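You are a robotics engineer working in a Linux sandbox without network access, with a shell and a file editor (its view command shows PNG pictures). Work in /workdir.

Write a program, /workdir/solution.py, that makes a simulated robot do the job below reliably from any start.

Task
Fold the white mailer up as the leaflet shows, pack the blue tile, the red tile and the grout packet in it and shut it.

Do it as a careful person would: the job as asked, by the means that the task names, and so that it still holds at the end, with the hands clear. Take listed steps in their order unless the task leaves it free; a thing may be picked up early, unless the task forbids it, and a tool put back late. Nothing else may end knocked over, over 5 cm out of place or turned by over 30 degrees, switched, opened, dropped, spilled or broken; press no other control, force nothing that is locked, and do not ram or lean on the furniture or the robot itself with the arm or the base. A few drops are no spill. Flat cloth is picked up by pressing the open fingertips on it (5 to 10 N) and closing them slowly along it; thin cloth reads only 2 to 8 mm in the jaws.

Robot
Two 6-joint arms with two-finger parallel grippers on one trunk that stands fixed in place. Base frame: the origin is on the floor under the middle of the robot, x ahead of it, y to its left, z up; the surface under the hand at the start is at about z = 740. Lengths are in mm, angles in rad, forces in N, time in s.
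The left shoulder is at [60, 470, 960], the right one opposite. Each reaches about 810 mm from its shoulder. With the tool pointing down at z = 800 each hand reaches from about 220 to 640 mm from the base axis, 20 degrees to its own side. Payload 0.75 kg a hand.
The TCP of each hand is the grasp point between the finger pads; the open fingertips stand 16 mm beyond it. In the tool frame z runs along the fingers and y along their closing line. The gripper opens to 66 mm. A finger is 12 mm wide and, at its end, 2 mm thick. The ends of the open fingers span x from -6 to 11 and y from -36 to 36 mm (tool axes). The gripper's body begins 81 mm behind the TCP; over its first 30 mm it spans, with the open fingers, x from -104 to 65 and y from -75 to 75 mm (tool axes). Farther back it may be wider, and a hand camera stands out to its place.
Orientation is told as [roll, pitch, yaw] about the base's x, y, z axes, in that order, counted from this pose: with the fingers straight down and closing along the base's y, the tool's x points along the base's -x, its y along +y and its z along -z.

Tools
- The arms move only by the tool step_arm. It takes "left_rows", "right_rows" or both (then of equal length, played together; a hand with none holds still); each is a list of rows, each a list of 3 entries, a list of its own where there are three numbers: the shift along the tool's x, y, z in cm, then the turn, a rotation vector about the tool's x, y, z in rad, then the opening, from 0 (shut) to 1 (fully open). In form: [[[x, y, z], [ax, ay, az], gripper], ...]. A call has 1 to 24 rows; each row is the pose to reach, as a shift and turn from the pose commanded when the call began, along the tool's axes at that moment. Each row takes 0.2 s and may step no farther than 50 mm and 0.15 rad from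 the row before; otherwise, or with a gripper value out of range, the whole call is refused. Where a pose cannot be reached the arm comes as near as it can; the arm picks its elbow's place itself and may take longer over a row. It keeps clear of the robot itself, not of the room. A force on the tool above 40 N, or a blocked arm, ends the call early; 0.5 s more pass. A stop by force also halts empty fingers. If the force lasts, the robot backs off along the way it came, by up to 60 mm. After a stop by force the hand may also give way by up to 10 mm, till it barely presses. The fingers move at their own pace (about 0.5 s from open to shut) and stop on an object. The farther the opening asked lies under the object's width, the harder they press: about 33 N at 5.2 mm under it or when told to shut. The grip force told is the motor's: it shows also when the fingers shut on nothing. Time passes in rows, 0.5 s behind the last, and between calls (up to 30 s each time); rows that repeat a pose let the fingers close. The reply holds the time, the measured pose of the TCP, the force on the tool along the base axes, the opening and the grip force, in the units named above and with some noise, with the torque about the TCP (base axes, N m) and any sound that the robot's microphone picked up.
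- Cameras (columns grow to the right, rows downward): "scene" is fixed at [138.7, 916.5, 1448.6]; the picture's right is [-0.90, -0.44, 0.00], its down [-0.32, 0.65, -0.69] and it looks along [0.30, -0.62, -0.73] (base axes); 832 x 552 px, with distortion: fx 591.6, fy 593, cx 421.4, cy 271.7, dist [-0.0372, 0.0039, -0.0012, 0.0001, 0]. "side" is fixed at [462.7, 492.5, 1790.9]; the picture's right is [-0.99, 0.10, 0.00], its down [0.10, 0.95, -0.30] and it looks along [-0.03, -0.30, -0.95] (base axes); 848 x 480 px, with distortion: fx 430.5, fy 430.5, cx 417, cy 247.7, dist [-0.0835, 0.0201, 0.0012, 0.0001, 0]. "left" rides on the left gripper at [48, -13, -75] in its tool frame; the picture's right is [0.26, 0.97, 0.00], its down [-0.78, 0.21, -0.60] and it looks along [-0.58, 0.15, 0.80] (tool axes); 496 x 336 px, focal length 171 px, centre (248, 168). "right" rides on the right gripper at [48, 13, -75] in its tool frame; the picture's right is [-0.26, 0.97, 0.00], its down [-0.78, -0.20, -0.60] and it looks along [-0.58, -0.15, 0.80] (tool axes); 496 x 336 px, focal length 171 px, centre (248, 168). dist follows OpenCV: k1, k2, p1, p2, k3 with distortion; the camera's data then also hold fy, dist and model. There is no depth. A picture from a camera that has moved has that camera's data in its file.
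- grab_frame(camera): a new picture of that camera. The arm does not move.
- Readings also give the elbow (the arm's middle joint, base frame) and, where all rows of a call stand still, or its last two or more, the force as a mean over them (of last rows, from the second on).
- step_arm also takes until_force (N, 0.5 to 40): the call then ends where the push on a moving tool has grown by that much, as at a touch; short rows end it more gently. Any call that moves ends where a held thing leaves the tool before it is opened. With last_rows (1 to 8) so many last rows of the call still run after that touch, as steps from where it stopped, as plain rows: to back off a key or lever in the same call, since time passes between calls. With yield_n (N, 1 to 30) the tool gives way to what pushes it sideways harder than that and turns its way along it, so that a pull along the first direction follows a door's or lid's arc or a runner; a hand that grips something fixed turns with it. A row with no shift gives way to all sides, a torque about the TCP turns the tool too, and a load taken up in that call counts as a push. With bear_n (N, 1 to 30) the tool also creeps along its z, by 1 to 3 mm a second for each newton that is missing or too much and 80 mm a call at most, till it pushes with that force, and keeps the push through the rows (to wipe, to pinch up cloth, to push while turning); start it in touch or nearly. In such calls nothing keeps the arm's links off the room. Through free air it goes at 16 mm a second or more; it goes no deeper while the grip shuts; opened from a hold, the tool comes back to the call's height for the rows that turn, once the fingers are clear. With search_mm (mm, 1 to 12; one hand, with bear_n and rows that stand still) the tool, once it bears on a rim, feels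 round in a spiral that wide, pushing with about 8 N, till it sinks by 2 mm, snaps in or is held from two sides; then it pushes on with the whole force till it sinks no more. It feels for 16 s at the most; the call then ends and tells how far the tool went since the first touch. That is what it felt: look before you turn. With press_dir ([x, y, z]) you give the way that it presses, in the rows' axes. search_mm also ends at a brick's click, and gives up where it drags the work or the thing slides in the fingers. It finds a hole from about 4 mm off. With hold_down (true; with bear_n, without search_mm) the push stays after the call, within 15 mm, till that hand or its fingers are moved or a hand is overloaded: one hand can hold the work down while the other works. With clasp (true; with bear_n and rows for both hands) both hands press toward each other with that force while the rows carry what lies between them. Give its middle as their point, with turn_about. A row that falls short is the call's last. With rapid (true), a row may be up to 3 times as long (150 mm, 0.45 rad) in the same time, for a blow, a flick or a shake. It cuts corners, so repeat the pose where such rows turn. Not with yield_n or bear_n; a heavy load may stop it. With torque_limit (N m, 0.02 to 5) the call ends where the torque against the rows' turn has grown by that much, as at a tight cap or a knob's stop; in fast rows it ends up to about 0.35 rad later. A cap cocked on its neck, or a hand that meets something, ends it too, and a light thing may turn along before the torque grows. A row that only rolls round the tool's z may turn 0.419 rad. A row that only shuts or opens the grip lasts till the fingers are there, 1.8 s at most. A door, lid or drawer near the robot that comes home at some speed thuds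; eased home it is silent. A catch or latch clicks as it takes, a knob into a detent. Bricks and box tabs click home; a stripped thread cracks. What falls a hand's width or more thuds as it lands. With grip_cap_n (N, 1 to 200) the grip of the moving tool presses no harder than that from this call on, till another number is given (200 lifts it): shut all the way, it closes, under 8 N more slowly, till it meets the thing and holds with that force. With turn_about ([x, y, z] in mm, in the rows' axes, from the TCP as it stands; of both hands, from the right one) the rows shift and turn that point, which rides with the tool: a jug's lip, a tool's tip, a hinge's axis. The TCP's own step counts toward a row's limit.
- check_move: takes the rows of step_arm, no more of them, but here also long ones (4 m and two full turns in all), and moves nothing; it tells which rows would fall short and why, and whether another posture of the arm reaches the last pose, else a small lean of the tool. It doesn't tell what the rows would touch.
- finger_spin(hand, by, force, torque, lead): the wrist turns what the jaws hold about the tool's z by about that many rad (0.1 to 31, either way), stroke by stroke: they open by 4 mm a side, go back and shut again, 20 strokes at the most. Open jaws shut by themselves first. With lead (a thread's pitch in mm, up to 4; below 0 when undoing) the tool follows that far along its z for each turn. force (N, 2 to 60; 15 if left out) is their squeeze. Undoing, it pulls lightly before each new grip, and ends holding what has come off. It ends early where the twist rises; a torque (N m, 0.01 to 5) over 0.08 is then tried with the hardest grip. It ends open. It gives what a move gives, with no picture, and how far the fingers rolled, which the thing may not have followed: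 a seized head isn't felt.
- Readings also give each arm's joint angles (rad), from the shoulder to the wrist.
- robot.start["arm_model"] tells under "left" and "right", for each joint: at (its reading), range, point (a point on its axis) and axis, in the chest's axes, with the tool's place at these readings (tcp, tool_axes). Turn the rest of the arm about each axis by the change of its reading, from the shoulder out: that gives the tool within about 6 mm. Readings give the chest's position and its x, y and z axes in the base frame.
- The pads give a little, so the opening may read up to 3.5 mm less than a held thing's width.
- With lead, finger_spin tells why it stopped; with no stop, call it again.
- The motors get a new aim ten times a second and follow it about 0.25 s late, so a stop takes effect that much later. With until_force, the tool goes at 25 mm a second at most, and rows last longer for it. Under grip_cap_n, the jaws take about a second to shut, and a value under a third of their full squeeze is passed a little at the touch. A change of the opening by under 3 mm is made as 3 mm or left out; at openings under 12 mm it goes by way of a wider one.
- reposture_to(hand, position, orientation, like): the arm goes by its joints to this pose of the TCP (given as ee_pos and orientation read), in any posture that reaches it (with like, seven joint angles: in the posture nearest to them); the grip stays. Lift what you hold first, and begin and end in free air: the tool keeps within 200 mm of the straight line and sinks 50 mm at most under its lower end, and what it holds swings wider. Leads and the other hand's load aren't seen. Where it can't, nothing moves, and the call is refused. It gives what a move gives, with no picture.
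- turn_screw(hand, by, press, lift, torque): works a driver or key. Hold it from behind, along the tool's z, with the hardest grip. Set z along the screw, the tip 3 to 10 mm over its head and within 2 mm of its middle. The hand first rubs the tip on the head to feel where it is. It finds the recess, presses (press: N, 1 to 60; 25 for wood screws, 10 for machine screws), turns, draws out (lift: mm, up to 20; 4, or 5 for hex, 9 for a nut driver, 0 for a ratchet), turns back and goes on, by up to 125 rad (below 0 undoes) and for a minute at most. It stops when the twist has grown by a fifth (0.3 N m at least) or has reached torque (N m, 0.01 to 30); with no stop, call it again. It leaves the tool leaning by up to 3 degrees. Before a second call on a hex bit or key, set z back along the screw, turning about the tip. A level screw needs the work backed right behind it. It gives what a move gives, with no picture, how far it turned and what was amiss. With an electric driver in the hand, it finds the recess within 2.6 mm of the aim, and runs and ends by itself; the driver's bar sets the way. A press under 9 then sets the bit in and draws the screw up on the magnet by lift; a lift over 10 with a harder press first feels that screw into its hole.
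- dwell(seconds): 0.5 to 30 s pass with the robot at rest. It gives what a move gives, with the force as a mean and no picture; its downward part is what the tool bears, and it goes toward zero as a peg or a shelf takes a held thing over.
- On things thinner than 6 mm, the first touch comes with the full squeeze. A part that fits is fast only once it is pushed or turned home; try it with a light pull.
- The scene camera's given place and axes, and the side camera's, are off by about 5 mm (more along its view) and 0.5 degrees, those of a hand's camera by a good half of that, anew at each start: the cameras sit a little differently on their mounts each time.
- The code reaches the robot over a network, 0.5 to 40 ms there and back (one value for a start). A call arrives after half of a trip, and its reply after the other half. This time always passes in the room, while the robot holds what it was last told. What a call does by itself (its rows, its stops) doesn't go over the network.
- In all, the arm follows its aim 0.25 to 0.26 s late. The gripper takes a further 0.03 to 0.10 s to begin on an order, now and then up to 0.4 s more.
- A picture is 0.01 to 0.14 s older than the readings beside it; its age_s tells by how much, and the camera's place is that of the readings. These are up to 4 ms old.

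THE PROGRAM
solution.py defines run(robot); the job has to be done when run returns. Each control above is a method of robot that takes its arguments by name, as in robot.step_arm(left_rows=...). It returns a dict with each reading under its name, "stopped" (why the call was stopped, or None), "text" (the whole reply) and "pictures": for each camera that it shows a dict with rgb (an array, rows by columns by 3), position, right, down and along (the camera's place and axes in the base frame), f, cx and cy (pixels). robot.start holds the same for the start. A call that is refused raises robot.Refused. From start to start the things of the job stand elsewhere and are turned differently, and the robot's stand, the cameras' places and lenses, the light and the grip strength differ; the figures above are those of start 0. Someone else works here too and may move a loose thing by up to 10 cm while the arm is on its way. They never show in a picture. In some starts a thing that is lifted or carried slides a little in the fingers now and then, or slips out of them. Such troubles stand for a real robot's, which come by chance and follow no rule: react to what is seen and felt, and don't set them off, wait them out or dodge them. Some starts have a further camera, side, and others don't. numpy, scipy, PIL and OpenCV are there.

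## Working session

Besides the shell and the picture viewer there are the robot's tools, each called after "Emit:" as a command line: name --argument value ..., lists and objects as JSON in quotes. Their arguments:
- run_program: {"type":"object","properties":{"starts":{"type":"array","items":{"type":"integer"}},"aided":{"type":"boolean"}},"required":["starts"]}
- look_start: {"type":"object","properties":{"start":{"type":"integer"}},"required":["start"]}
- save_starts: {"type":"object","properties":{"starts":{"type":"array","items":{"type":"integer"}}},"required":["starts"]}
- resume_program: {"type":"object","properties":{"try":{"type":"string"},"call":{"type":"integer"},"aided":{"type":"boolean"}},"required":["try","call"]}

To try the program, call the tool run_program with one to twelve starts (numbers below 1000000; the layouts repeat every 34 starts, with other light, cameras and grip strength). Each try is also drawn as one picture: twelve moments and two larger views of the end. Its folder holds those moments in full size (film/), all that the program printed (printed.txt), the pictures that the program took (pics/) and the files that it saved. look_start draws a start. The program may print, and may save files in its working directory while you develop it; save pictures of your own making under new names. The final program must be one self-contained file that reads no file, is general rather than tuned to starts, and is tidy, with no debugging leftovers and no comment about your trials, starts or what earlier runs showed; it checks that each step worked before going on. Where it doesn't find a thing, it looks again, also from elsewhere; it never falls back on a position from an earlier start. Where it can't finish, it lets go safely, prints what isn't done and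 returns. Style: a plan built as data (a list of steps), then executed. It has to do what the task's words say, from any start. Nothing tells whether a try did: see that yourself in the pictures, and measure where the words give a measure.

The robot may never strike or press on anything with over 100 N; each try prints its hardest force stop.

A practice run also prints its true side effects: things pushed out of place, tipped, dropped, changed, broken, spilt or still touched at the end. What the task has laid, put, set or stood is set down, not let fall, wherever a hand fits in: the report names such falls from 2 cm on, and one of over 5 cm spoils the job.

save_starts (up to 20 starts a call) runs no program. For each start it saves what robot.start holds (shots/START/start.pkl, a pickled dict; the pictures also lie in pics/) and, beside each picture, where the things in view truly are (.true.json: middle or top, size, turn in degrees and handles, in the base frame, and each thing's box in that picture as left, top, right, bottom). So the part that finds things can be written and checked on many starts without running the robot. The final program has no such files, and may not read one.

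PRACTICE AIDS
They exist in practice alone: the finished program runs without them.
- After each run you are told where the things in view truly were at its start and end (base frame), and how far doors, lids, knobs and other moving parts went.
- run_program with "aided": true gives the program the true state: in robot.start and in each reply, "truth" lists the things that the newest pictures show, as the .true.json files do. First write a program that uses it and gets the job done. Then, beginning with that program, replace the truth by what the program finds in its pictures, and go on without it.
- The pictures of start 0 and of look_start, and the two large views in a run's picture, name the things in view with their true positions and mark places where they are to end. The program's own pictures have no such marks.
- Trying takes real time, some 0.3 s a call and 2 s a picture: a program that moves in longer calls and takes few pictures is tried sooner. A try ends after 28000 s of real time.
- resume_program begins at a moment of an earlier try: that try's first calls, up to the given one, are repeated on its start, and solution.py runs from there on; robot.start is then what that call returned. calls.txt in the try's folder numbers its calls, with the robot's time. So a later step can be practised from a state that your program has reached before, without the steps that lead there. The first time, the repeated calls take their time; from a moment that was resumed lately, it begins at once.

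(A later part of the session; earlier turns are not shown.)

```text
truly, at the end (base frame, mm): white mailer left wall top middle [365.0, 365.0, 809.0], turned to 88.9 degrees (shut 90.0, open 0.0); white mailer left outer wall middle [365.0, 367.0, 775.0], turned to 89.6 degrees (shut 90.0, open 0.0); white mailer left lid wing middle [364.0, 359.0, 781.0], turned to 88.4 degrees (shut 90.0, open 0.0); white mailer left inner wall middle [365.0, 362.0, 776.0], turned to 91.2 degrees (shut 90.0, open 0.0); white mailer lid middle [366.0, 271.0, 807.0], turned to 90.8 degrees (shut 90.0, open 0.0); sample board middle [456.0, -127.0, 744.0], turned 170.0 degrees; white mailer front wall middle [305.0, 270.0, 775.0], turned to 89.2 degrees (shut 90.0, open 0.0); white mailer tuck flap middle [307.0, 270.0, 774.0], turned to 88.8 degrees (shut 90.0, open 0.0); white mailer back wall middle [427.0, 272.0, 775.0], turned to 91.1 degrees (shut 90.0, open 0.0); white mailer right wall top middle [368.0, 177.0, 809.0], turned to 88.3 degrees (shut 90.0, open 0.0); white mailer right inner wall middle [368.0, 180.0, 776.0], turned to 91.8 degrees (shut 90.0, open 0.0)
truly, parts that move: white mailer right inner wall turns from 90 (shut) to 0 (open) degrees: 0 at the start, 0 to 105.5 on the way, 91.8 at the end; white mailer right wall top turns from 90 (shut) to 0 (open) degrees: 0 at the start, -0.3 to 103.2 on the way, 88.3 at the end; white mailer front wall turns from 90 (shut) to 0 (open) degrees: 0 at the start, -0.5 to 91.7 on the way, 89.2 at the end; white mailer right outer wall turns from 90 (shut) to 0 (open) degrees: 0 at the start, -2.8 to 90.3 on the way, 89.6 at the end; white mailer right front ear turns from 90 (shut) to 0 (open) degrees: -0 at the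 start, -0 to 144.6 on the way, 89.6 at the end; white mailer back wall turns from 90 (shut) to 0 (open) degrees: -0 at the start, -0.3 to 91.7 on the way, 91.1 at the end; white mailer right back ear turns from 90 (shut) to 0 (open) degrees: 0 at the start, 0 to 144.7 on the way, 89.6 at the end; white mailer left outer wall turns from 90 (shut) to 0 (open) degrees: -0 at the start, -0 to 103.8 on the way, 89.6 at the end

start 9025: the program ran to its end; ended at 865 s after 564 calls; force stops 0; side effects: none; picture: runs/103_start9025/film.png
truly, at the start (base frame, mm): white mailer middle [339.0, 361.0, 741.0], turned -125.0 degrees; blue tile middle [596.0, 39.0, 757.0], turned 126.0 degrees; white mailer inside top [342.0, 358.0, 742.0], turned -125.0 degrees; red tile middle [525.0, -9.0, 757.0], turned 126.0 degrees; grout packet middle [455.0, -56.0, 758.0], turned 121.0 degrees; white mailer front wall middle [262.0, 415.0, 741.0], turned to 0.0 degrees (shut 90.0, open 0.0); white mailer back wall middle [417.0, 306.0, 741.0], turned to -0.0 degrees (shut 90.0, open 0.0); white mailer right outer wall middle [265.0, 254.0, 741.0], turned to 0.0 degrees (shut 90.0, open 0.0); white mailer right front ear middle [194.0, 315.0, 741.0], turned to -0.0 degrees (shut 90.0, open 0.0); white mailer left outer wall middle [413.0, 467.0, 741.0], turned to -0.0 degrees (shut 90.0, open 0.0); white mailer left front ear middle [331.0, 513.0, 741.0], turned to -0.0 degrees (shut 90.0, open 0.0); white mailer right wall top middle [244.0, 224.0, 741.0], turned to 0.0 degrees (shut 90.0, open 0.0); white mailer right back ear middle [347.0, 208.0, 741.0], turned to 0.0 degrees (shut 90.0, open 0.0); white mailer left back ear middle [485.0, 406.0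, 741.0], turned to 0.0 degrees (shut 90.0, open 0.0); white mailer left wall top middle [434.0, 497.0, 741.0], turned to 0.0 degrees (shut 90.0, open 0.0); white mailer right inner wall middle [224.0, 195.0, 741.0], turned to 0.0 degrees (shut 90.0, open 0.0)
truly, at the end (base frame, mm): white mailer left wall top middle [355.0, 358.0, 809.0], turned to 89.1 degrees (shut 90.0, open 0.0); white mailer left outer wall middle [355.0, 360.0, 775.0], turned to 89.6 degrees (shut 90.0, open 0.0); white mailer left lid wing middle [354.0, 352.0, 781.0], turned to 88.4 degrees (shut 90.0, open 0.0); white mailer left inner wall middle [355.0, 355.0, 776.0], turned to 91.0 degrees (shut 90.0, open 0.0); white mailer lid middle [357.0, 264.0, 807.0], turned to 90.8 degrees (shut 90.0, open 0.0); white mailer front wall middle [295.0, 262.0, 775.0], turned to 89.2 degrees (shut 90.0, open 0.0); white mailer tuck flap middle [297.0, 262.0, 774.0], turned to 88.8 degrees (shut 90.0, open 0.0); white mailer back wall middle [417.0, 265.0, 775.0], turned to 91.1 degrees (shut 90.0, open 0.0); white mailer right wall top middle [359.0, 170.0, 809.0], turned to 88.0 degrees (shut 90.0, open 0.0); white mailer right lid wing middle [358.0, 176.0, 781.0], turned to 89.2 degrees (shut 90.0, open 0.0); white mailer right outer wall middle [359.0, 168.0, 775.0], turned to 89.6 degrees (shut 90.0, open 0.0); sample board middle [525.0, -9.0, 744.0], turned 124.0 degrees
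truly, parts that move: white mailer front wall turns from 90 (shut) to 0 (open) degrees: 0 at the start, -0.4 to 91.7 on the way, 89.2 at the end; white mailer back wall turns from 90 (shut) to 0 (open) degrees: -0 at the start, -0.1 to 91.1 on the way, 91.1 at the end; white mailer right outer wall turns from 90 (shut) to 0 (open) degrees: 0 at the start, -3.7 to 90.3 on the way, 89.6 at the end; white mailer right front ear turns from 90 (shut) to 0 (open) degrees: -0 at the start, -0 to 145 on the way, 89.5 at the end; white mailer left outer wall turns from 90 (shut) to 0 (open) degrees: -0 at the start, -0 to 110 on the way, 89.6 at the end; white mailer left front ear turns from 90 (shut) to 0 (open) degrees: -0 at the start, -0 to 144.4 on the way, 89.6 at the end; white mailer right wall top turns from 90 (shut) to 0 (open) degrees: 0 at the start, -0.3 to 103.2 on the way, 88 at the end; white mailer right back ear turns from 90 (shut) to 0 (open) degrees: 0 at the start, 0 to 144.2 on the way, 89.5 at the end
Could not pack the red tile: stopped in row 4 (left hand): the held thing left the tool; the commanded pose is now the measured one

start 9026: the program ran to its end; ended at 871 s after 577 calls; force stops 0; side effects: none; picture: runs/103_start9026/film.png
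truly, at the start (base frame, mm): white mailer middle [448.0, 350.0, 741.0], turned -77.0 degrees; blue tile middle [400.0, 31.0, 757.0], turned 176.0 degrees; white mailer inside top [452.0, 350.0, 742.0], turned -77.0 degrees; red tile middle [391.0, -53.0, 757.0], turned 176.0 degrees; grout packet middle [383.0, -138.0, 758.0], turned 171.0 degrees; sample board middle [391.0, -53.0, 744.0], turned 174.0 degrees; white mailer front wall middle [356.0, 328.0, 741.0], turned to 0.0 degrees (shut 90.0, open 0.0); white mailer left front ear middle [329.0, 446.0, 741.0], turned to -0.0 degrees (shut 90.0, open 0.0); white mailer left outer wall middle [418.0, 476.0, 741.0], turned to -0.0 degrees (shut 90.0, open 0.0); white mailer left wall top middle [410.0, 511.0, 741.0], turned to 0.0 degrees (shut 90.0, open 0.0); white mailer back wall middle [540.0, 371.0, 741.0], turned to -0.0 degrees (shut 90.0, open 0.0); white mailer left back ear middle [511.0, 488.0, 741.0], turned to 0.0 degrees (shut 90.0, open 0.0); white mailer left inner wall middle [401.0, 546.0, 741.0], turned to 0.0 degrees (shut 90.0, open 0.0); white mailer right front ear middle [385.0, 211.0, 741.0], turned to -0.0 degrees (shut 90.0, open 0.0); white mailer right outer wall middle [478.0, 223.0, 741.0], turned to 0.0 degrees (shut 90.0, open 0.0); white mailer right back ear middle [566.0, 253.0, 741.0], turned to 0.0 degrees (shut 90.0, open 0.0)
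truly, at the end (base frame, mm): white mailer left wall top middle [361.0, 357.0, 809.0], turned to 88.1 degrees (shut 90.0, open 0.0); white mailer left outer wall middle [361.0, 359.0, 775.0], turned to 89.6 degrees (shut 90.0, open 0.0); white mailer left inner wall middle [361.0, 354.0, 776.0], turned to 92.0 degrees (shut 90.0, open 0.0); white mailer lid middle [359.0, 263.0, 807.0], turned to 90.8 degrees (shut 90.0, open 0.0); white mailer front wall middle [298.0, 264.0, 775.0], turned to 89.2 degrees (shut 90.0, open 0.0); white mailer tuck flap middle [300.0, 264.0, 774.0], turned to 88.8 degrees (shut 90.0, open 0.0); white mailer back wall middle [420.0, 262.0, 775.0], turned to 91.1 degrees (shut 90.0, open 0.0); sample board middle [393.0, -53.0, 744.0], turned 173.0 degrees; white mailer right wall top middle [358.0, 169.0, 809.0], turned to 87.6 degrees (shut 90.0, open 0.0); white mailer right lid wing middle [358.0, 175.0, 781.0], turned to 88.6 degrees (shut 90.0, open 0.0); white mailer right inner wall middle [358.0, 172.0, 776.0], turned to 92.3 degrees (shut 90.0, open 0.0); white mailer right outer wall middle [358.0, 167.0, 775.0], turned to 89.6 degrees (shut 90.0, open 0.0)
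truly, parts that move: white mailer front wall turns from 90 (shut) to 0 (open) degrees: 0 at the start, -0.8 to 91.7 on the way, 89.2 at the end; white mailer left front ear turns from 90 (shut) to 0 (open) degrees: -0 at the start, -0 to 144.8 on the way, 89.6 at the end; white mailer left outer wall turns from 90 (shut) to 0 (open) degrees: -0 at the start, -0 to 109.2 on the way, 89.6 at the end; white mailer left wall top turns from 90 (shut) to 0 (open) degrees: 0 at the start, -0.4 to 103.1 on the way, 88.1 at the end; white mailer back wall turns from 90 (shut) to 0 (open) degrees: -0 at the start, -0.2 to 91.1 on the way, 91.1 at the end; white mailer left back ear turns from 90 (shut) to 0 (open) degrees: 0 at the start, 0 to 143.5 on the way, 89.5 at the end; white mailer left inner wall turns from 90 (shut) to 0 (open) degrees: 0 at the start, 0 to 110 on the way, 92 at the end; white mailer right front ear turns from 90 (shut) to 0 (open) degrees: -0 at the start, -0 to 144.5 on the way, 89.6 at the end

start 9027: the program ran to its end; ended at 826 s after 543 calls; force stops 0; side effects: none; picture: runs/103_start9027/film.png
truly, at the start (base frame, mm): white mailer middle [381.0, 207.0, 741.0], turned -56.0 degrees; blue tile middle [520.0, -135.0, 757.0], turned 67.0 degrees; white mailer inside top [384.0, 210.0, 742.0], turned -56.0 degrees; red tile middle [443.0, -99.0, 757.0], turned 67.0 degrees; grout packet middle [366.0, -63.0, 758.0], turned 62.0 degrees; white mailer back wall middle [460.0, 261.0, 741.0], turned to -0.0 degrees (shut 90.0, open 0.0); white mailer left back ear middle [391.0, 360.0, 741.0], turned to 0.0 degrees (shut 90.0, open 0.0); white mailer left outer wall middle [308.0, 315.0, 741.0], turned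 to -0.0 degrees (shut 90.0, open 0.0); white mailer left wall top middle [288.0, 345.0, 741.0], turned to 0.0 degrees (shut 90.0, open 0.0); white mailer front wall middle [303.0, 154.0, 741.0], turned to 0.0 degrees (shut 90.0, open 0.0); white mailer lid middle [537.0, 313.0, 741.0], turned to 0.0 degrees (shut 90.0, open 0.0); white mailer left front ear middle [236.0, 255.0, 741.0], turned to -0.0 degrees (shut 90.0, open 0.0); white mailer left inner wall middle [268.0, 375.0, 741.0], turned to 0.0 degrees (shut 90.0, open 0.0); white mailer left lid wing middle [475.0, 408.0, 741.0], turned to 0.0 degrees (shut 90.0, open 0.0); white mailer right back ear middle [526.0, 160.0, 741.0], turned to 0.0 degrees (shut 90.0, open 0.0); white mailer right outer wall middle [454.0, 100.0, 741.0], turned to 0.0 degrees (shut 90.0, open 0.0)
truly, at the end (base frame, mm): white mailer left wall top middle [362.0, 361.0, 809.0], turned to 88.7 degrees (shut 90.0, open 0.0); white mailer left outer wall middle [362.0, 363.0, 775.0], turned to 89.6 degrees (shut 90.0, open 0.0); white mailer left lid wing middle [361.0, 355.0, 781.0], turned to 88.4 degrees (shut 90.0, open 0.0); white mailer left inner wall middle [362.0, 358.0, 776.0], turned to 91.5 degrees (shut 90.0, open 0.0); white mailer lid middle [360.0, 267.0, 807.0], turned to 90.8 degrees (shut 90.0, open 0.0); white mailer front wall middle [299.0, 268.0, 775.0], turned to 89.2 degrees (shut 90.0, open 0.0); white mailer tuck flap middle [301.0, 268.0, 774.0], turned to 88.8 degrees (shut 90.0, open 0.0); sample board middle [443.0, -99.0, 744.0], turned 65.0 degrees; white mailer back wall middle [421.0, 266.0, 775.0], turned to 91.1 degrees (shut 90.0, open 0.0); white mailer right wall top middle [359.0, 173.0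, 809.0], turned to 87.3 degrees (shut 90.0, open 0.0); white mailer right inner wall middle [359.0, 176.0, 776.0], turned to 92.1 degrees (shut 90.0, open 0.0); white mailer right outer wall middle [359.0, 171.0, 775.0], turned to 89.6 degrees (shut 90.0, open 0.0)
truly, parts that move: white mailer back wall turns from 90 (shut) to 0 (open) degrees: -0 at the start, -0 to 91.1 on the way, 91.1 at the end; white mailer left back ear turns from 90 (shut) to 0 (open) degrees: 0 at the start, 0 to 145.7 on the way, 89.6 at the end; white mailer left outer wall turns from 90 (shut) to 0 (open) degrees: -0 at the start, -0 to 109.2 on the way, 89.6 at the end; white mailer left wall top turns from 90 (shut) to 0 (open) degrees: 0 at the start, -0.4 to 103.5 on the way, 88.7 at the end; white mailer front wall turns from 90 (shut) to 0 (open) degrees: 0 at the start, 0 to 91.8 on the way, 89.2 at the end; white mailer lid turns from 90 (shut) to 0 (open) degrees: 0 at the start, -78.6 to 90.9 on the way, 90.8 at the end; white mailer left front ear turns from 90 (shut) to 0 (open) degrees: -0 at the start, -0 to 145 on the way, 89.6 at the end; white mailer left inner wall turns from 90 (shut) to 0 (open) degrees: 0 at the start, 0 to 105.8 on the way, 91.5 at the end
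```

```bash
cd /workdir; grep -n "reverted" runs/103_*/log.txt | cut -c1-140; echo; awk '/MARK slide_mailer/{n++} {a[NR]=$0} /MARK roll_right_side/{s=NR} END{for(i=s;i<=NR;i++) print a[i]}' runs/103_start9016/log.txt | cut -c1-190 | head -70
```

```text
446 MARK roll_right_side t=710 real 1664
449 look l 125/165   | 
451 route [350.3 308.  -94.3] to [358. 264. -92.] | 
452 slid L [-53   6  18] miss [1.2 1.  0.2] g 5.3 F [-3 -7  2] | x=353 y=268 yaw=-92
455 look lsi 708/857   | 
460 look lsi 856/1076   | 
460 MARK slide_mailer t=727 real 1700
464 sight 1.20 blue 511 -86 749 -35 | err 2 -2 0 yaw -0 tilt 0
464 sight 1.28 red  562 -17 749 -34 | err 2 -2 0 yaw 1 tilt 0
464 sight 1.76 grou 613 50 749 -39 | err 3 -3 0 yaw 1 tilt 0
468 sight 1.00 blue 511 -85 749 -35 | err 2 -1 0 yaw -0 tilt 0
470 gripped R [344 165  11] miss [0.8 1.2 2.4] g 49.5 F [ 3 -4  4] | 
475 held 0.98 [0.5 0.5] blue 350 -0 785 90 | err 2 -2 -2 yaw -0 tilt 1
477 down R [268   2   2] miss [-1.9  0.4  0.8] g 49.5 F [ 4 -2  4] | 
480 sight 1.01 blue 350 -1 740 90 | err 3 -1 0 yaw 0 tilt 0
481 chose 2 (-1, 20, 0)
484 sight 1.04 blue 349 -2 740 -90 | err 2 -2 0 yaw -0 tilt 0
486 gripped L [267   1   4] miss [ 1.  -0.3  1.6] g 49.5 F [-2 -1  3] | 
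495 look lsi 711/848   | 
496 held 1.00 [ 1.5 -0.5] blue 364 297 830 -2 | err 4 -2 -2 yaw -0 tilt 0
498 down L [-34   5   6] miss [ 2.9 -0.7  0.2] g 49.5 F [-1 -3  6] | 
501 sight 1.04 blue 363 299 742 -2 | err 3 -2 -0 yaw -0 tilt 0
501 MARK pack blue tile t=804 real 1815
505 sight 1.26 red  562 -16 749 -34 | err 2 -1 0 yaw 1 tilt 0
505 sight 1.73 grou 614 50 749 -39 | err 4 -3 0 yaw 1 tilt 0
510 drawn R [272 212  67] miss [-1.3 -1.  -0.4] g 0.0 F [-6  6 -8] | 
515 sight 1.27 red  536 -33 749 -39 | err 3 -1 0 yaw 0 tilt 0
520 drawn R [288 184  66] miss [-0.2 -0.  -0.7] g 0.0 F [-3  2 -7] | 
525 sight 1.32 red  498 -43 749 -42 | err 1 0 0 yaw 0 tilt 0
530 drawn R [299 146  63] miss [ 0.8 -1.1 -0.5] g 0.0 F [-1  2 -5] | 
535 sight 1.35 red  460 -55 749 -47 | err 2 -1 0 yaw -1 tilt 0
540 drawn R [312 108  64] miss [ 0.3 -1.4 -1. ] g 0.0 F [-2  2 -7] | 
545 sight 1.34 red  422 -66 740 136 | err 3 -1 0 yaw 1 tilt 8
550 drawn R [325  69  53] miss [ 0.8 -0.4 -1.5] g 0.0 F [-3  3 -6] | 
555 sight 1.35 red  386 -80 740 -48 | err 3 -2 0 yaw -1 tilt 0
560 drawn R [338  36  52] miss [ 0.2 -0.3 -0.5] g 0.0 F [-3  2 -7] | 
565 sight 1.34 red  352 -90 740 -49 | err 4 -1 0 yaw -0 tilt 0
570 drawn R [349  10  51] miss [-0.3 -1.6  0.5] g 0.0 F [-1  1 -7] | 
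575 sight 1.30 red  321 -95 740 -52 | err 1 -1 0 yaw 0 tilt 0
580 drawn R [357 -15  51] miss [-0.5 -1.3  0.2] g 0.0 F [-1  0 -6] | 
585 sight 1.26 red  295 -95 740 -57 | err 3 -1 0 yaw 0 tilt 0
585 MARK pack red tile t=1015 real 2087
585 PRINT Could not pack the red tile: it did not come out as it should @ | 
595 look lrsi 975/1299 L:-41 T:1 rw:1 lw:1 ro~94/90 | 
600 sight 1.26 red  295 -95 740 -57 | err 3 -1 0 yaw 0 tilt 0
600 sight 1.74 grou 611 49 749 -39 | err 3 -3 0 yaw 1 tilt 0
605 drawn R [359 -40  52] miss [ 0.2 -1.2 -0.2] g 0.0 F [-2  1 -7] | 
610 sight 1.23 red  268 -93 740 -61 | err 2 -1 0 yaw 0 tilt 0
614 drawn L [376 -67  52] miss [ 0.6 -1.2  2.7] g 0.0 F [ 2  2 -7] | 
618 sight 1.24 red  250 -51 740 -62 | err 2 -1 0 yaw -1 tilt 0
620 look l 111/166  ro~94/90 | 
622 route [356.9 265.7 -92.1] to [350. 370. -84.] | y=266
623 slid L [-193  -24   19] miss [-2.8 -0.6  0.9] g 5.3 F [ 2  8 -2] | x=347 y=368 yaw=-83
626 look lsi 732/873  ro~94/90 | 
631 look lsi 927/1141  ro~94/90 | 
631 PRINT Could not pack the red tile: the red tile is out of reach @draw_nearer:2286 < relay:2303 < pack:2324 | 
640 look lrsi 1092/1354 L:-41 T:0 rw:1 lw:1  | 
645 sight 1.24 red  250 -51 740 -61 | err 2 -1 0 yaw -0 tilt 0
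645 sight 1.77 grou 611 49 749 -39 | err 3 -3 0 yaw 1 tilt 0
645 PRINT Could not pack the red tile: the red tile is out of reach @draw_nearer:2286 < relay:2303 < pack:2324 | 
655 look lrsi 1096/1457 L:-41 T:0 rw:2 lw:1 ro~95/90 | 
660 sight 1.24 red  250 -51 740 -62 | err 2 -1 0 yaw -1 tilt 0
660 sight 1.76 grou 611 49 749 -39 | err 3 -3 0 yaw 1 tilt 0
660 PRINT Could not pack the red tile: the red tile is out of reach @draw_nearer:2286 < relay:2303 < pack:2324 | 
670 look lrsi 1089/1351 L:-41 T:0 rw:1 lw:1 ro~94/90 | 
675 sight 1.23 red  249 -50 740 119 | err 1 -0 0 yaw -0 tilt 0
675 sight 1.70 grou 611 49 749 -39 | err 3 -3 0 yaw 1 tilt 0
675 PRINT Could not pack the red tile: the red tile is out of reach @draw_nearer:2286 < relay:2303 < pack:2324 | 
679 PRINT Not done: pack the red tile; pack the grout packet; set the packed box straight; fold the wings in; tuck the flap in; press the lid shut  | 
682 END F=91 B=90 L=-41 ro=94 rr=90 ri=91 rfe=86 rbe=86 lo=89 lr=90 li=91 lfe=90 lbe=93 | 
```

```bash
cd /workdir/dev; cat parts/f_pack.py
```

```text
# ----------------------------------------------------------------- packing

GRIP_FORCE = {"blue tile": 28, "red tile": 28, "grout packet": 12}
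GRASPS = [(spin, lean, roll) for roll in both_ways(0, 8, 11) for lean in both_ways(0, 12, 24, 30, 36, 42, 48, 56)
          for spin in (1, -1)]


def grasp(spin, lean, roll):
    """The tool's pose in a thing's frame, when it holds the thing across its width."""
    cant = turn(roll * DEG * U)
    height = 4 + 5 * abs(np.sin(lean * DEG)) + 25 * abs(np.sin(roll * DEG))
    return hand_pose(np.eye(4), height * W, cant @ slant(lean, U), cant @ (spin * V))


def berth(job, name):
    return job.belief.base() @ pose(about_z(90 * DEG), BERTHS[name])


def lies_in_box(job, name):
    """Whether a thing lies in the box, clear of where the wings and the tuck come down."""
    return all(covers(job.belief.base() @ pose(None, 5 * V), (168, 122), corner)
               for corner in place(job.things[name], block(name)))


def packed(job, name):
    return name in job.stowed


def reaches(job, hand, tool, opening, points):
    rows = job.rig.posture(hand, [raised(tool, 45), tool])[0]
    return rows is not None and all(job.rig.gap(hand, q, opening, points) > 2 for q in rows)


def grips(job, hand, name, frame, ways):
    """Those of some ways of gripping a thing for which a hand has room at a place."""
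    points = job.obstacles(without=[name, "board", "floor"])
    return [way for way in ways if reaches(job, hand, frame @ grasp(*way), SIZES[name][1], points)]


def check_grip(job, hand, name):
    if abs(job.rig.arms[hand].width - SIZES[name][1] + 1) > 6:
        raise Slip(f"the {name} is not in the {hand} hand")


def pick_up(job, hand, name, way):
    """Lifts a thing, and tells whether it was still where it had been seen."""
    rig, first = job.rig, job.things[name]
    job.go(hand, raised(first, 45) @ grasp(*way), OPEN, 2, [first @ grasp(*way)])
    if not sight(job, name, [rig.view(hand)]):
        return find_things(job, name)
    if np.abs(place(first, block(name)) - place(job.things[name], block(name))).max() > 15:
        return False
    tool = job.things[name] @ grasp(*way)
    rig.move(hand, [raised(tool, 25), tool], speed=10, rest=1)
    rig.grip(hand, 0, grip_cap_n=GRIP_FORCE[name])
    note(job, "gripped", hand)
    del job.things[name]
    check_grip(job, hand, name)
    rig.arms[hand].load = inverse(grasp(*way)), SIZES[name]
    rig.move(hand, raised(tool, 45), speed=12)
    return True


def slid_by(job, hand, name):
    """How far a thing has slid along its length in the fingers."""
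    held = job.rig.tool(hand) @ job.rig.arms[hand].load[0]
    frame, shown = fit_thing(name, [job.rig.view(hand, load=False)], [held])
    note(job, f"held {shown:.2f} {(inverse(held) @ frame)[:2, 3]}", hand, thing=(name, frame))
    along, across = (inverse(held) @ frame)[:2, 3]
    return along if shown > 0.3 and abs(across) < 5 and abs(along) > 3 else 0.0


def set_down(job, hand, name, way, goal, drop):
    """Takes a held thing over the place that a function gives, and lowers it by so much until it stands."""
    rig = job.rig
    for _ in range(4):
        job.go(hand, raised(goal(), drop) @ grasp(*way), 0, 2, [goal() @ grasp(*way)])
        rig.settle(hand)
        check_grip(job, hand, name)
        if in_mailer(job, goal()[:2, 3]) and job.look(hand, *rig.fixed) > 15:
            continue
        tool = goal() @ pose(None, -slid_by(job, hand, name) * U) @ grasp(*way)
        rig.move(hand, [raised(tool, drop), raised(tool, 6)], speed=14)
        rig.move(hand, raised(tool, -1.5), speed=4, rest=1)
        note(job, "down", hand)
        if rig.miss(hand)[2] > -9:
            rig.arms[hand].load, job.last_seen[name] = None, goal()
            rig.grip(hand, SIZES[name][1] + 6)
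            rig.move(hand, raised(tool, drop), speed=20, rest=1, grip_cap_n=200)
            return sight(job, name, [rig.view(hand)])
        rig.move(hand, raised(tool, drop), speed=14)
    raise Failure(f"the {name} does not go down")


def carry(job, hand, name, ways, goal, drop):
    job.park(OTHER[hand])
    way = job.roomiest(hand, ways, lambda way: [(raised(goal(), h) @ grasp(*way), {}) for h in (drop, 0)],
                       SIZES[name][1] + 4, ["floor", *SIZES], enough=5)
    if pick_up(job, hand, name, way):
        set_down(job, hand, name, way, goal, drop)


def draw_nearer(job, name):
    """Hooks the shut fingers over the far edge of a thing and draws it nearer, or else takes the box out of the way."""
    rig, frame, points = job.rig, job.things[name], job.obstacles(without=[name, "board"])
    away = unit(np.r_[frame[:2, 3] - [330, 0], 0])
    for veer, tilt, hand, spin in product(both_ways(0, 35), (0, 20, 30, 40, 50, 60, 68), SIDES, (1, -1)):
        radial = unit(np.r_[frame[:2, 3] - rig.arms[hand].shoulder[:2], 0])
        outward = about_z(veer * DEG) @ unit(away + radial)
        reach = np.min(np.divide(SIZES[name], 2) / np.maximum(np.abs(outward @ frame[:3, :3]), 1e-6))
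        tool = hand_pose(np.eye(4), place(frame, SIZES[name][2] * W) + reach * outward, slant(tilt, radial),
                         spin * np.cross(W, radial), TIP + [7 * spin, 0, -11])
        shift = pose(None, -45 * outward)
        if reaches(job, hand, tool, 0, points) and reaches(job, hand, shift @ tool, 0, points):
            job.park(OTHER[hand])
            job.go(hand, raised(tool, 45), 0, 0, [tool])
            rig.move(hand, pose(None, 5 * outward) @ tool, speed=10)
            rig.move(hand, [shift @ tool, raised(shift @ tool, 45)], speed=6)
            note(job, "drawn", hand, hand)
            return find_things(job, name)
    if job.work_place == SIDE_PLACE:
        raise Failure(f"the {name} is out of reach")
    job.work_place = SIDE_PLACE
    return slide_mailer(job)


def relay(job, name, onward):
    """Brings a thing to a free place from which the left hand can take it in one of some ways."""
    points = job.obstacles(without=[name])
    spots = [lying_at(x, y, yaw * DEG) for y in (*both_ways(0, 30, 60, 80, 100), 115, -130, -160)
             for x in (350, 380, 320, 410, 295, 440) for yaw in both_ways(90, 120, 60, 150)]
    spots = [spot for spot in spots
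             if box_distance(place(inverse(spot), points), np.zeros(3), np.array([SIZES[name][0] / 2, 36, 300])) > 12]
    for hand in SIDES:
        picks = grips(job, hand, name, job.things[name], GRASPS)[:4]
        for spot in spots:
            if (puts := grips(job, hand, name, spot, picks)) and grips(job, "left", name, spot, onward):
                return carry(job, hand, name, puts, spot.copy, 45)
    draw_nearer(job, name)


def pack(job, name):
    """Brings a thing into the box with the left hand, by way of the right one if it lies too far off."""
    find_things(job, *(other for other in GOODS if not packed(job, other)))
    for _ in range(8):
        if name not in job.things:
            find_things(job, name)
        if lies_in_box(job, name):
            job.stowed[name], job.work_place = inverse(job.belief.base()) @ job.things.pop(name), BOX_PLACE
            return
        walls = job.obstacles(without=["floor", *SIZES])
        onward = [way for way in product((1, -1), both_ways(0, 10, 20), (0,))
                  if reaches(job, "left", berth(job, name) @ grasp(*way), 54, walls)]
        for _ in range(2):
            job.things[name] = job.things[name] @ pose(about_z(np.pi))
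            if ways := grips(job, "left", name, job.things[name], onward):
                carry(job, "left", name, ways, partial(berth, job, name), 90 - BERTHS[name][2])
                break
        else:
            relay(job, name, onward)
```

```bash
cd /workdir; awk '{a[NR]=$0} /MARK roll_right_side/{s=NR} END{for(i=s;i<=NR;i++) print a[i]}' runs/103_start9022/log.txt | cut -c1-170 | head -70
```

```text
366 MARK roll_right_side t=566 real 1301
369 look l 117/176   | 
371 route [354.5 294.3 -94.3] to [358. 264. -92.] | y=291
372 slid L [-65   3  19] miss [ 2.1 -0.4  0.6] g 5.4 F [-3 -7  4] | x=361 y=263 yaw=-93
375 look lsi 516/618   | 
380 look lsi 708/860   | 
380 MARK slide_mailer t=579 real 1327
384 sight 1.05 blue 475 6 749 -40 | err -1 3 0 yaw 0 tilt 0
384 sight 1.29 red  418 -57 749 -40 | err -1 3 0 yaw 0 tilt 0
384 sight 1.33 grou 358 -119 749 -50 | err -3 4 0 yaw -5 tilt 0
389 drawn R [253 119  65] miss [ 0.6  0.6 -1.4] g 0.0 F [-3  2 -7] | 
394 sight 1.15 blue 443 -9 749 141 | err 1 5 0 yaw 3 tilt 0
399 drawn R [271  88  62] miss [-0.4 -1.3 -0.5] g 0.0 F [-3  2 -7] | 
404 sight 1.17 blue 415 -31 749 -38 | err -1 4 0 yaw 1 tilt 0
406 look l 128/163   | 
408 route [358.2 265.8 -92.3] to [350. 370. -84.] | 
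409 slid L [-195  -28   21] miss [-0.3  2.  -0.1] g 5.4 F [ 1  8 -6] | x=352 y=366 yaw=-84
412 look lsi 532/635  li~185/180 | 
417 look lsi 709/836  li~185/180 | 
417 PRINT Could not pack the blue tile: the blue tile is out of reach @draw_nearer:2286 < relay:2303 < pack:2324 | 
426 look lrsi 1052/1293 L:-41 T:0 rw:0 lw:1 li~185/180 | 
431 sight 1.17 blue 416 -31 749 -39 | err -0 4 0 yaw 0 tilt 0
431 sight 1.21 red  394 -84 749 -37 | err -3 0 0 yaw 2 tilt 0
431 sight 1.32 grou 355 -122 749 -56 | err -6 1 0 yaw -11 tilt 0
433 sight 0.66 blue 412 -30 749 -38 | err -4 5 0 yaw 1 tilt 0
435 gripped L [403  35  26] miss [  0.8 -13.6  -8.5] g 0.0 F [-8 -2  6] | 
435 PRINT Could not pack the blue tile: the blue tile is not in the left hand @check_grip:2206 < pick_up:2222 < carry:2263 < relay:2302 < pack:2324 | 
445 look lrsi 1042/1317 L:-41 T:1 rw:1 lw:1 li~185/180 | 
450 sight 1.17 blue 407 -45 749 -37 | err -0 3 0 yaw 1 tilt 0
450 sight 1.17 red  385 -97 749 -37 | err -4 0 0 yaw 1 tilt 0
450 sight 1.28 grou 351 -132 749 -48 | err -5 1 0 yaw -10 tilt 0
452 sight 0.93 blue 406 -46 749 -37 | err -1 2 0 yaw 1 tilt 0
454 gripped L [417  27  24] miss [  2.4 -13.6  -7.1] g 0.0 F [-1  3  8] | 
454 PRINT Could not pack the blue tile: the blue tile is not in the left hand @check_grip:2206 < pick_up:2222 < carry:2263 < relay:2302 < pack:2324 | 
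463 look lrsi 1049/1283 L:-41 T:1 rw:0 lw:1 li~185/180 | 
468 sight 1.14 blue 399 -62 749 -37 | err -0 3 0 yaw -0 tilt 0
468 sight 1.17 red  376 -112 749 -38 | err -4 1 0 yaw -1 tilt 0
468 sight 1.30 grou 342 -148 749 -48 | err -6 0 0 yaw -11 tilt 0
471 sight 0.76 blue 398 -61 749 -37 | err -1 4 0 yaw -0 tilt 0
473 gripped R [427  10  26] miss [ 5.7 -4.9 -7.9] g 0.0 F [ 7 -4  8] | 
473 PRINT Could not pack the blue tile: the blue tile is not in the right hand @check_grip:2206 < pick_up:2222 < carry:2263 < relay:2302 < pack:2324 | 
482 look lrsi 1031/1308 L:-41 T:1 rw:1 lw:1 li~185/180 | 
487 sight 1.13 blue 387 -77 749 -34 | err -1 3 0 yaw -0 tilt 0
487 sight 1.17 red  368 -128 749 -34 | err -3 0 0 yaw -0 tilt 0
487 sight 1.42 grou 335 -167 740 -39 | err -3 -3 -9 yaw -5 tilt 0
490 sight 0.80 blue 388 -76 749 -34 | err -0 4 0 yaw -0 tilt 0
492 gripped R [440  -4  25] miss [ 7.5 -3.9 -7.8] g 0.0 F [-9  5  7] | 
492 PRINT Could not pack the blue tile: the blue tile is not in the right hand @check_grip:2206 < pick_up:2222 < carry:2263 < relay:2302 < pack:2324 | 
496 PRINT Not done: pack the blue tile; pack the red tile; pack the grout packet; set the packed box straight; fold the wings in; tuck the flap in; press the lid shut  | 
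498 END F=89 B=89 L=-41 ro=91 rr=90 ri=88 rfe=90 rbe=90 lo=91 lr=90 li=95 lfe=91 lbe=92 | 
```

```bash
cd /workdir/dev; cat parts/b_job.py
```

```text
# --------------------------------------------------------------------- job

U, V, W = np.eye(3)


def compass(bearing):
    return np.array([np.cos(bearing * DEG), np.sin(bearing * DEG), 0])


def slant(angle, towards):
    """The direction that leans from straight down towards another by so many degrees."""
    return np.sin(angle * DEG) * np.asarray(towards) - np.cos(angle * DEG) * W


def steps(first, last, size):
    return np.linspace(first, last, int(np.ceil(abs(last - first) / size)) + 1)


def between(keys, size):
    """Key rows of numbers with further rows between them, no number changing by more than size."""
    keys = np.array(keys, float)
    return np.concatenate([keys[:1]] + [np.linspace(a, b, int(np.abs((b - a) / size).max()) + 2)[1:]
                                        for a, b in zip(keys, keys[1:])])


def both_ways(*angles):
    return [s * angle for angle in angles for s in (1, -1) if angle or s > 0]


def raised(frame, height):
    return pose(None, height * W) @ frame


def lying_at(x, y, yaw, height=0.0):
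    return pose(about_z(yaw), [x, y, TABLE + height])


def pad(opening, side=1):
    """The inner edge of one fingertip."""
    return TIP + [0, side * opening / 2, 0]


def hovering(position, tilt=0, bearing=0, spin=0):
    """The pose of a hand that is spun about the vertical and then leans towards a bearing."""
    rotation = turn(tilt * DEG * compass(bearing - 90)) @ about_z(spin * DEG) @ DOWN
    return pose(rotation, np.add(position, TABLE * W) - rotation @ TIP)


PARKED = {"left": hovering([330, 520, 170]), "right": hovering([310, -290, 190])}


class Job:
    """What is known of the work, and the means of looking at it and getting at it."""

    def __init__(self, robot):
        self.rig = Rig(robot)
        self.belief = self.rig.belief
        self.cameras = (*self.rig.arms, *self.rig.fixed)
        self.things, self.stowed, self.ways, self.tries = {}, {}, {}, Counter()
        self.last_seen = dict.fromkeys(GOODS, lying_at(450, 0, 0))
        self.leaflet = np.zeros((0, 3))
        self.calibrated, self.locked = set(), set()
        self.work_place = self.board_home = self.board_aside = None
        self.lid_home = self.tippy = self.cramped = False

    def angle(self, crease):
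        return self.belief.angles()[crease]

    def expect(self, angles, spread=5.0):
        for crease, angle in angles.items():
            self.belief.expect(crease, angle, spread)

    def under_board(self):
        """Points of the blank on which the board lies."""
        card, board = card_cloud(self.belief.panels()), self.things.get("board", pose())
        return card[(np.abs(place(inverse(board), card)) < np.multiply(SIZES["board"], [0.5, 0.5, 1]) - 5).all(1), :2]

    def view(self, name):
        """A new view of the mailer, in which the board counts as hiding what it lies on."""
        view = self.rig.view(name)
        view.hidden |= hull_mask(view.picture, view.camera,
                                 [CUBE * 12 + [x, y, TABLE + 10] for x, y in self.under_board()], 3)
        return view

    def look(self, *cameras, measure=()):
        """Looks at the mailer (with all cameras if none is named), and tells how far it is from where it was."""
        belief, cameras = self.belief, cameras or self.cameras
        views, mean, cov = [self.view(name) for name in cameras], belief.mean.copy(), belief.cov.copy()
        for radius in (0, 40, 120):
            if radius:
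                views += [self.view(name) for name in self.cameras if all(view.name != name for view in views)]
                belief.relocate([view for view in views if view.camera[2, 3] > TABLE + 220], radius)
            if belief.observe(views, measure):
                return np.abs(place(belief.base(mean), 100 * CUBE) - place(belief.base(), 100 * CUBE)).max()
            belief.mean, belief.cov = mean.copy(), cov.copy()
        raise Failure("the mailer does not look as it should")

    def at(self, position, pointing, closing, point=TIP):
        return hand_pose(self.belief.base(), position, pointing, np.asarray(closing, float), point)

    def local(self, name, angles=()):
        """A panel's frame in the mailer's, with some creases at other angles."""
        return unfold(np.eye(4), self.belief.angles() | dict(angles))[name]

    def lying(self, *more):
        return [name for name, frame in self.belief.panels().items() if frame[2, 2] > 0.9] + list(more)

    def obstacles(self, angles=(), without=()):
        card = card_cloud(unfold(self.belief.base(), self.belief.angles() | dict(angles)), without)
        things = self.things | {name: self.belief.base() @ frame for name, frame in self.stowed.items()}
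        return np.concatenate([card] + [place(frame, block(name, max(SIZES[name]) // 25 + 2))
                                        for name, frame in things.items() if name not in without])

    def in_turn(self, task, options):
        """Some options, starting one further on each time that a task is tried."""
        options = list(options)
        first = self.tries[task] % len(options)
        self.tries[task] += 1
        return options[first:] + options[:first]

    def roomiest(self, hand, options, path, opening, without=(), shared=np.inf, enough=20.0):
        """The option whose path (poses, each with the creases' angles then) keeps farthest from all else.

        The other arm counts only for the first few poses, if their number is given as shared."""
        other, clouds, best = self.rig.cloud(OTHER[hand]), None, (0.0, None)
        for option in options:
            poses, angles = zip(*path(option))
            clouds = clouds or [np.r_[self.obstacles(a, without), other[:0 if k >= shared else None]]
                                for k, a in enumerate(angles)]
            rows, room = self.rig.posture(hand, poses)
            weighed(self, hand, option, room, rows, opening, poses, clouds)
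            if room > best[0]:
                room = min(room, *(self.rig.gap(hand, q, opening, cloud) for q, cloud in zip(rows, clouds)))
                best = max(best, (room, option), key=lambda pair: pair[0])
            if best[0] >= enough:
                break
        chosen(best)
        if best[1] is None:
            raise NoRoom(f"the {hand} hand has no room to work")
        return best[1]

    def approach(self, hand, options, path, opening, without=(), shared=np.inf, enough=20.0):
        """Picks the roomiest option and takes the hand to the start of its path, again if the mailer has moved."""
        options = list(options)
        for _ in range(3):
            option = self.roomiest(hand, options, path, opening, without, shared, enough)
            poses = [tool for tool, _ in path(option)]
            self.go(hand, poses[0], opening, 2, poses[1:])
            if self.look(hand) < 15:
                return option
        raise Failure("the mailer does not stay in its place")

    def go(self, hand, target, opening=None, rest=0, then=()):
        self.ways.pop(hand, None)
        travel = partial(self.rig.travel, hand, target, opening, self.obstacles(), rest, then)
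        try:
            travel()
        except FellShort:
            travel()

    def back_off(self, hand, distance, lift=0, opening=None):
        self.ways.pop(hand, None)
        self.rig.move(hand, raised(self.rig.aimed(hand), lift) @ pose(None, -distance * W), opening, 15)

    def park(self, hand):
        if np.abs(self.rig.aimed(hand) - PARKED[hand]).max() > 20:
            self.go(hand, PARKED[hand], OPEN)
```

```bash
cd /workdir/dev; grep -n "SIZES\b" parts/a_core.py | head; grep -n "^SIZES\|^BERTHS\|^BOX_PLACE\|^SIDE_PLACE\|^GOODS" -A1 parts/*.py | cut -c1-200; grep -n "def block" -A8 parts/a_core.py; grep -n "def posture" -A40 parts/a_core.py; grep -n "def gap" -A22 parts/a_core.py
```

```text
692:SIZES = {"blue tile": (100, 50, 16), "red tile": (100, 50, 16), "grout packet": (70, 45, 18), "board": (140, 260, 9)}
703:    return (np.mgrid[:count, :count, :2].reshape(3, -1).T / [count - 1, count - 1, 1] - [0.5, 0.5, 0]) * SIZES[name]
parts/a_core.py:692:SIZES = {"blue tile": (100, 50, 16), "red tile": (100, 50, 16), "grout packet": (70, 45, 18), "board": (140, 260, 9)}
parts/a_core.py:693:BERTHS = {"blue tile": (-31, 4, CARD), "red tile": (31, 4, CARD), "grout packet": (0, 4, CARD + 16)}
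parts/a_core.py-694-COLOURED = {"blue tile": 0.8, "red tile": 0.8, "grout packet": 0.35}
parts/a_core.py:695:GOODS = list(BERTHS)
parts/a_core.py-696-CREAM = np.float32([0.03, 0, -0.09])
--
parts/c_start.py:19:BOX_PLACE, SIDE_PLACE = (358, 264, -92 * DEG), (350, 370, -84 * DEG)
parts/c_start.py-20-BOARD_SLACK = 42
701:def block(name, count=2):
702-    """A lattice of points through a thing, in its own frame, whose origin is the middle of its underside."""
703-    return (np.mgrid[:count, :count, :2].reshape(3, -1).T / [count - 1, count - 1, 1] - [0.5, 0.5, 0]) * SIZES[name]
704-
705-
706-def grid_at(height):
707-    return np.dstack([GRID, np.full(GRID.shape[:2], TABLE + height)])
708-
709-
983:    def posture(self, hand, path):
984-        """Joint angles at some poses and how easily the arm gets through them, with the wrist turned the better way."""
985-        arm, errors = self.arms[hand], self.belief.errors(hand)
986-        spare = min(UPPER_ARM + FOREARM - np.linalg.norm(place(tool, [0, 0, -HAND]) - arm.shoulder - errors[:3])
987-                    for tool in path)
988-        first = arm.solve(path[0], arm.aim)
989-        ways = wrapped(np.array([first, first * [1, 1, 1, 1, -1, 1] + [0, 0, 0, np.pi, 0, np.pi]]))
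990-        best = None, -np.inf
991-        for q in sorted(ways, key=lambda q: abs(q[3]) > 2.1) if spare > 2 else ():
992-            rows, stops, off = [wrapped(arm.joints_for(path[0], errors, q))], [0], 0.0
993-            for a, b in zip(path, path[1:]):
994-                count = int(max(angle_between(a, b) / 0.1, np.linalg.norm(a[:3, 3] - b[:3, 3]) / 15)) + 1
995-                for share in np.linspace(0, 1, count + 1)[1:]:
996-                    tool = blend(a, b, share, TIP)
997-                    rows += arm.follow(tool, errors, rows[-1])
998-                    if abs(rows[-1][4]) < 2 * STRAIGHT:
999-                        off = max(off, angle_between(tool, arm.true_pose(rows[-1], errors)))
1000-                stops.append(len(rows) - 1)
1001-            rows = np.array(rows)
1002-            margins = np.minimum(rows - LOWER, UPPER - rows).min(0)
1003-            if margins.min() > 0.06 and abs(rows[0, 4]) > STRAIGHT:
1004-                ease = min(spare, max(24 - 3 * off / DEG - 4 * np.ptp(rows[:, 3]), 0.5 - off))
1005-                twist = min(margins[3::2])
1006-                best = max(best, (rows[stops], min(ease, 40 * twist)), key=lambda pair: pair[1])
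1007-                if twist > 0.5:
1008-                    return rows[stops], ease
1009-        return best
1010-
1011-    def routes(self, hand, target, goal):
1012-        """Ways to a pose as rows of joint angles, from the most direct to the highest."""
1013-        arm, errors = self.arms[hand], self.belief.errors(hand)
1014-
1015-        def rise(frame, q, height, back, aside):
1016-            rows, drift = [q], -back * frame[:2, 2] + [0, -aside * SIDES[hand]]
1017-            for lift in np.arange(20, height - place(frame, TIP)[2] + 20, 20):
1018-                higher = pose(None, [*(min(lift, 100) * drift), lift]) @ frame
1019-                wrist = place(higher, [0, 0, -HAND]) - arm.shoulder
1020-                spare = np.sqrt(max((UPPER_ARM + FOREARM - 15) ** 2 - wrist[2] ** 2, 0)) - np.hypot(*wrist[:2])
1021-                higher[:2, 3] += unit(wrist[:2]) * min(spare, 0)
1022-                rows += arm.follow(higher, errors, rows[-1])
1023-            return rows
870:    def gap(self, hand, q, opening, points):
871-        """The least distance of an arm from some points, from the table and from the robot's stand."""
872-        if not in_range(q):
873-            return -np.inf
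874-        arm = self.arms[hand]
875-        tool = arm.true_pose(q, self.belief.errors(hand))
876-        centres, halves = hand_boxes(opening)
877-        corners = centres[:, None] + CUBE * halves[:, None]
878-        corners = place(tool, np.concatenate([corners, corners * [1, -1, 1]], 1))
879-        elbow, wrist = arm.links(q)[1][2:4]
880-        hull = np.r_[corners.reshape(-1, 3), np.linspace(elbow, wrist, 9) - [30, 0, 30]]
881-        gaps = [corners[-len(BODY):, :, 2].min() + 8 - TABLE, corners[..., 2].min() + 20 - TABLE,
882-                np.maximum(hull[:, 0] - STAND_FRONT, hull[:, 2] - STAND_TOP - 10).min(),
883-                np.maximum(np.hypot(*(hull - arm.shoulder).T[:2]) - FOOT, hull[:, 2] - arm.shoulder[2] - 10).min()]
884-        share = np.clip((points - elbow) @ (wrist - elbow) / FOREARM ** 2, 0, 1)[:, None]
885-        gaps.append(np.linalg.norm(points - elbow - share * (wrist - elbow), axis=1).min(initial=np.inf) - 40)
886-        if arm.load is not None:
887-            frame, size = arm.load
888-            gaps.append(box_distance(place(inverse(tool @ frame), points), [0, 0, size[2] / 2], np.divide(size, 2)))
889-        local = place(inverse(tool), points)
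890-        local[:, 1] = np.abs(local[:, 1])
891-        local = local[(np.abs(local - [-25, 0, -100]) < [150, 140, 175]).all(1)]
892-        return min(*gaps, box_distance(local, centres, halves))
```

```bash
cd /workdir/dev; cat mc_pack.py | head -60; sed -n 78,168p parts/c_start.py
```

```text
"""which of the layouts' goods (also shifted at random) can be got at"""
from harness import *
from multiprocessing import Pool
LAY=pickle.load(open('layouts.pkl','rb'))
class Did(Exception): pass
def one(a):
    n,k,seed=a; job=job_at('73:15',999); name=GOODS[k]; F=LAY[n]['F']; job.things={g:F[g].copy() for g in GOODS[k:]+['board']}
    if seed:
        r=np.random.default_rng(seed*1000+n*3+k)
        for _ in range(50):
            d=compass(r.uniform(0,360))*r.uniform(40,100); f=pose(None,d)@F[name]
            if box_distance(place(inverse(f),job.obstacles(without=[name,'board'])),np.zeros(3),np.array([55,30,30]))>3 and f[0,3]>260: break
        if not covers(F['board'],SIZES['board'],f[:2,3]): f[2,3]=TABLE
        job.things[name]=f
    def stop(tag):
        def f(*a,**k): raise Did(tag(*a))
        return f
    full.find_things=lambda *a:0; full.carry=stop(lambda j,h,nm,ways,g,drop:f'{h[0]}{drop:.0f} {ways[0]}'); job.park=stop(lambda h:'draw'); full.weighed=lambda *a:0
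    def slide(job): job.belief.expect_at(*job.work_place,1)
    full.slide_mailer=slide
    if len(sys.argv)>2: full.SIDE_PLACE=eval(sys.argv[2])
    try: res='FAIL'; full.pack(job,name)
    except Did as e: res=str(e)
    except Failure: res='FAIL'
    f=job.things[name]; return n,k,f[:2,3].round().tolist(),round(np.arctan2(f[1,0],f[0,0])/DEG%180),res
if __name__=='__main__':
    with Pool(2) as p: R=p.map(one,list(product(range(34),range(3),eval(sys.argv[1]))))
    print(Counter(r[-1].split()[0] for r in R)); print([r for r in R if r[-1]=='FAIL' or r[-1]=='draw' and sys.argv[1]=='[0]' or '11)' in r[-1] and sys.argv[1]=='[0]'])
    return (np.abs(place(inverse(frame), [*spot[:2], TABLE]))[:2] < np.divide(size[:2], 2)).all()


def in_mailer(job, spot):
    return covers(job.belief.base(), (2 * HALF_LENGTH, 2 * HALF_WIDTH), spot)


def sight(job, name, views):
    """Notes where some views show a thing, and tells whether they do."""
    last = job.last_seen[name]
    spot = spot_thing(name, views, last[:2, 3])
    if spot is None:
        return False
    height = SIZES["board"][2] * ("board" not in job.things or covers(job.things["board"], SIZES["board"], spot))
    height = BERTHS[name][2] if in_mailer(job, spot) else height
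    guesses = [lying_at(*spot, yaw * DEG, height) for yaw in (0, -60, 60)]
    frame, shown = fit_thing(name, views, [*guesses, raised(last, TABLE + height - last[2, 3])])
    note(job, f"sight {shown:.2f}", thing=(name, frame))
    if shown > 0.6:
        job.things[name] = job.last_seen[name] = min((frame, frame @ pose(about_z(np.pi))),
                                                     key=partial(angle_between, job.things.get(name, last)))
    return shown > 0.6


def find_things(job, *names):
    """Looks from one place after another until some things have all been seen."""
    for hand, lookout in LOOKOUTS:
        if hand in job.calibrated:
            job.park(OTHER[hand])
            job.go(hand, lookout, OPEN, 2)
            views = [job.rig.view(name) for name in (hand, *job.rig.fixed)]
            names = [name for name in names if not sight(job, name, views)]
            if not names:
                return
    raise Failure(f"the {names[0]} is not to be seen")


def survey(job):
    """Finds the blank, the goods, the board that they lie on and the leaflet's foot."""
    job.park("right")
    if "left" not in job.calibrated:
        find_blank(job)
        calibrate(job, "left")
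    white = 0
    for position, *attitude in ((380, 430, 230), 0, 0, 10), ((400, 220, 230), 0, 0, -15):
        job.go("left", hovering(position, *attitude), rest=2)
        white = white + paleness(job.rig.view("left"))
    cells = GRID[(cv2.morphologyEx(white, cv2.MORPH_OPEN, np.ones((4, 4))) > 0.3) & (GRID[..., 0] > 560)]
    find_things(job, *GOODS)
    goods = np.array([job.things[name][:2, 3] for name in GOODS])
    row = np.linalg.svd(goods - goods.mean(0))[2][0]
    job.things["board"] = job.board_home = lying_at(*goods.mean(0), np.arctan2(-row[0], row[1]))
    job.leaflet = cells[cKDTree(job.obstacles()[:, :2]).query(cells)[0] > 25]
    lay_out(job, job.board_home)


def clearance(job, places, board=None):
    """How near the mailer comes to the board and to the leaflet in some places."""
    board = job.things["board"] if board is None else board
    card = card_cloud(unfold(np.eye(4), job.belief.angles())) * [1, 1, 0]
    card = np.concatenate([place(lying_at(*where), card) for where in places])
    return (box_distance(place(inverse(board), card), np.zeros(3), np.multiply(SIZES["board"], [0.5, 0.5, 50])),
            cKDTree(job.leaflet).query(card[card[:, 0] > 500, :2], distance_upper_bound=60)[0].min(initial=60))


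def lay_out(job, home):
    """Picks the place to work at, and the least shift of the board that leaves room there and can be undone."""
    rooms = np.array([min(clearance(job, [where], home)[1], 9) for where in WORK_PLACES])
    places = [where for where, room in zip(WORK_PLACES, rooms) if room >= rooms.max() - 2]
    headings = [heading for heading in (U, -U, V, -V) if home[1, :3] @ heading < -0.4]
    for margin, distance, heading in product((18, 10), (0, 20, 28, 35, *range(50, 160, 15)), headings):
        aside = home @ pose(None, distance * heading)
        roomy = (where for where in places if clearance(job, [where], aside)[0] > (margin if distance else 10))
        with suppress(NoRoom, StopIteration):
            job.work_place, job.board_aside = next(roomy), aside
            if distance:
                board_push(job, "left", home, aside)
            if distance > BOARD_SLACK:
                board_push(job, "right", aside, home)
            return
    job.work_place, job.board_aside = places[-1], home @ pose(None, 35 * headings[0])


def where_mailer(job):
    return job.belief.mean[[0, 1, 5]]


def in_place(job, slack=1.0):
    return (np.abs(where_mailer(job) - job.work_place) < slack * np.array([4, 4, 1.2 * DEG])).all()
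```

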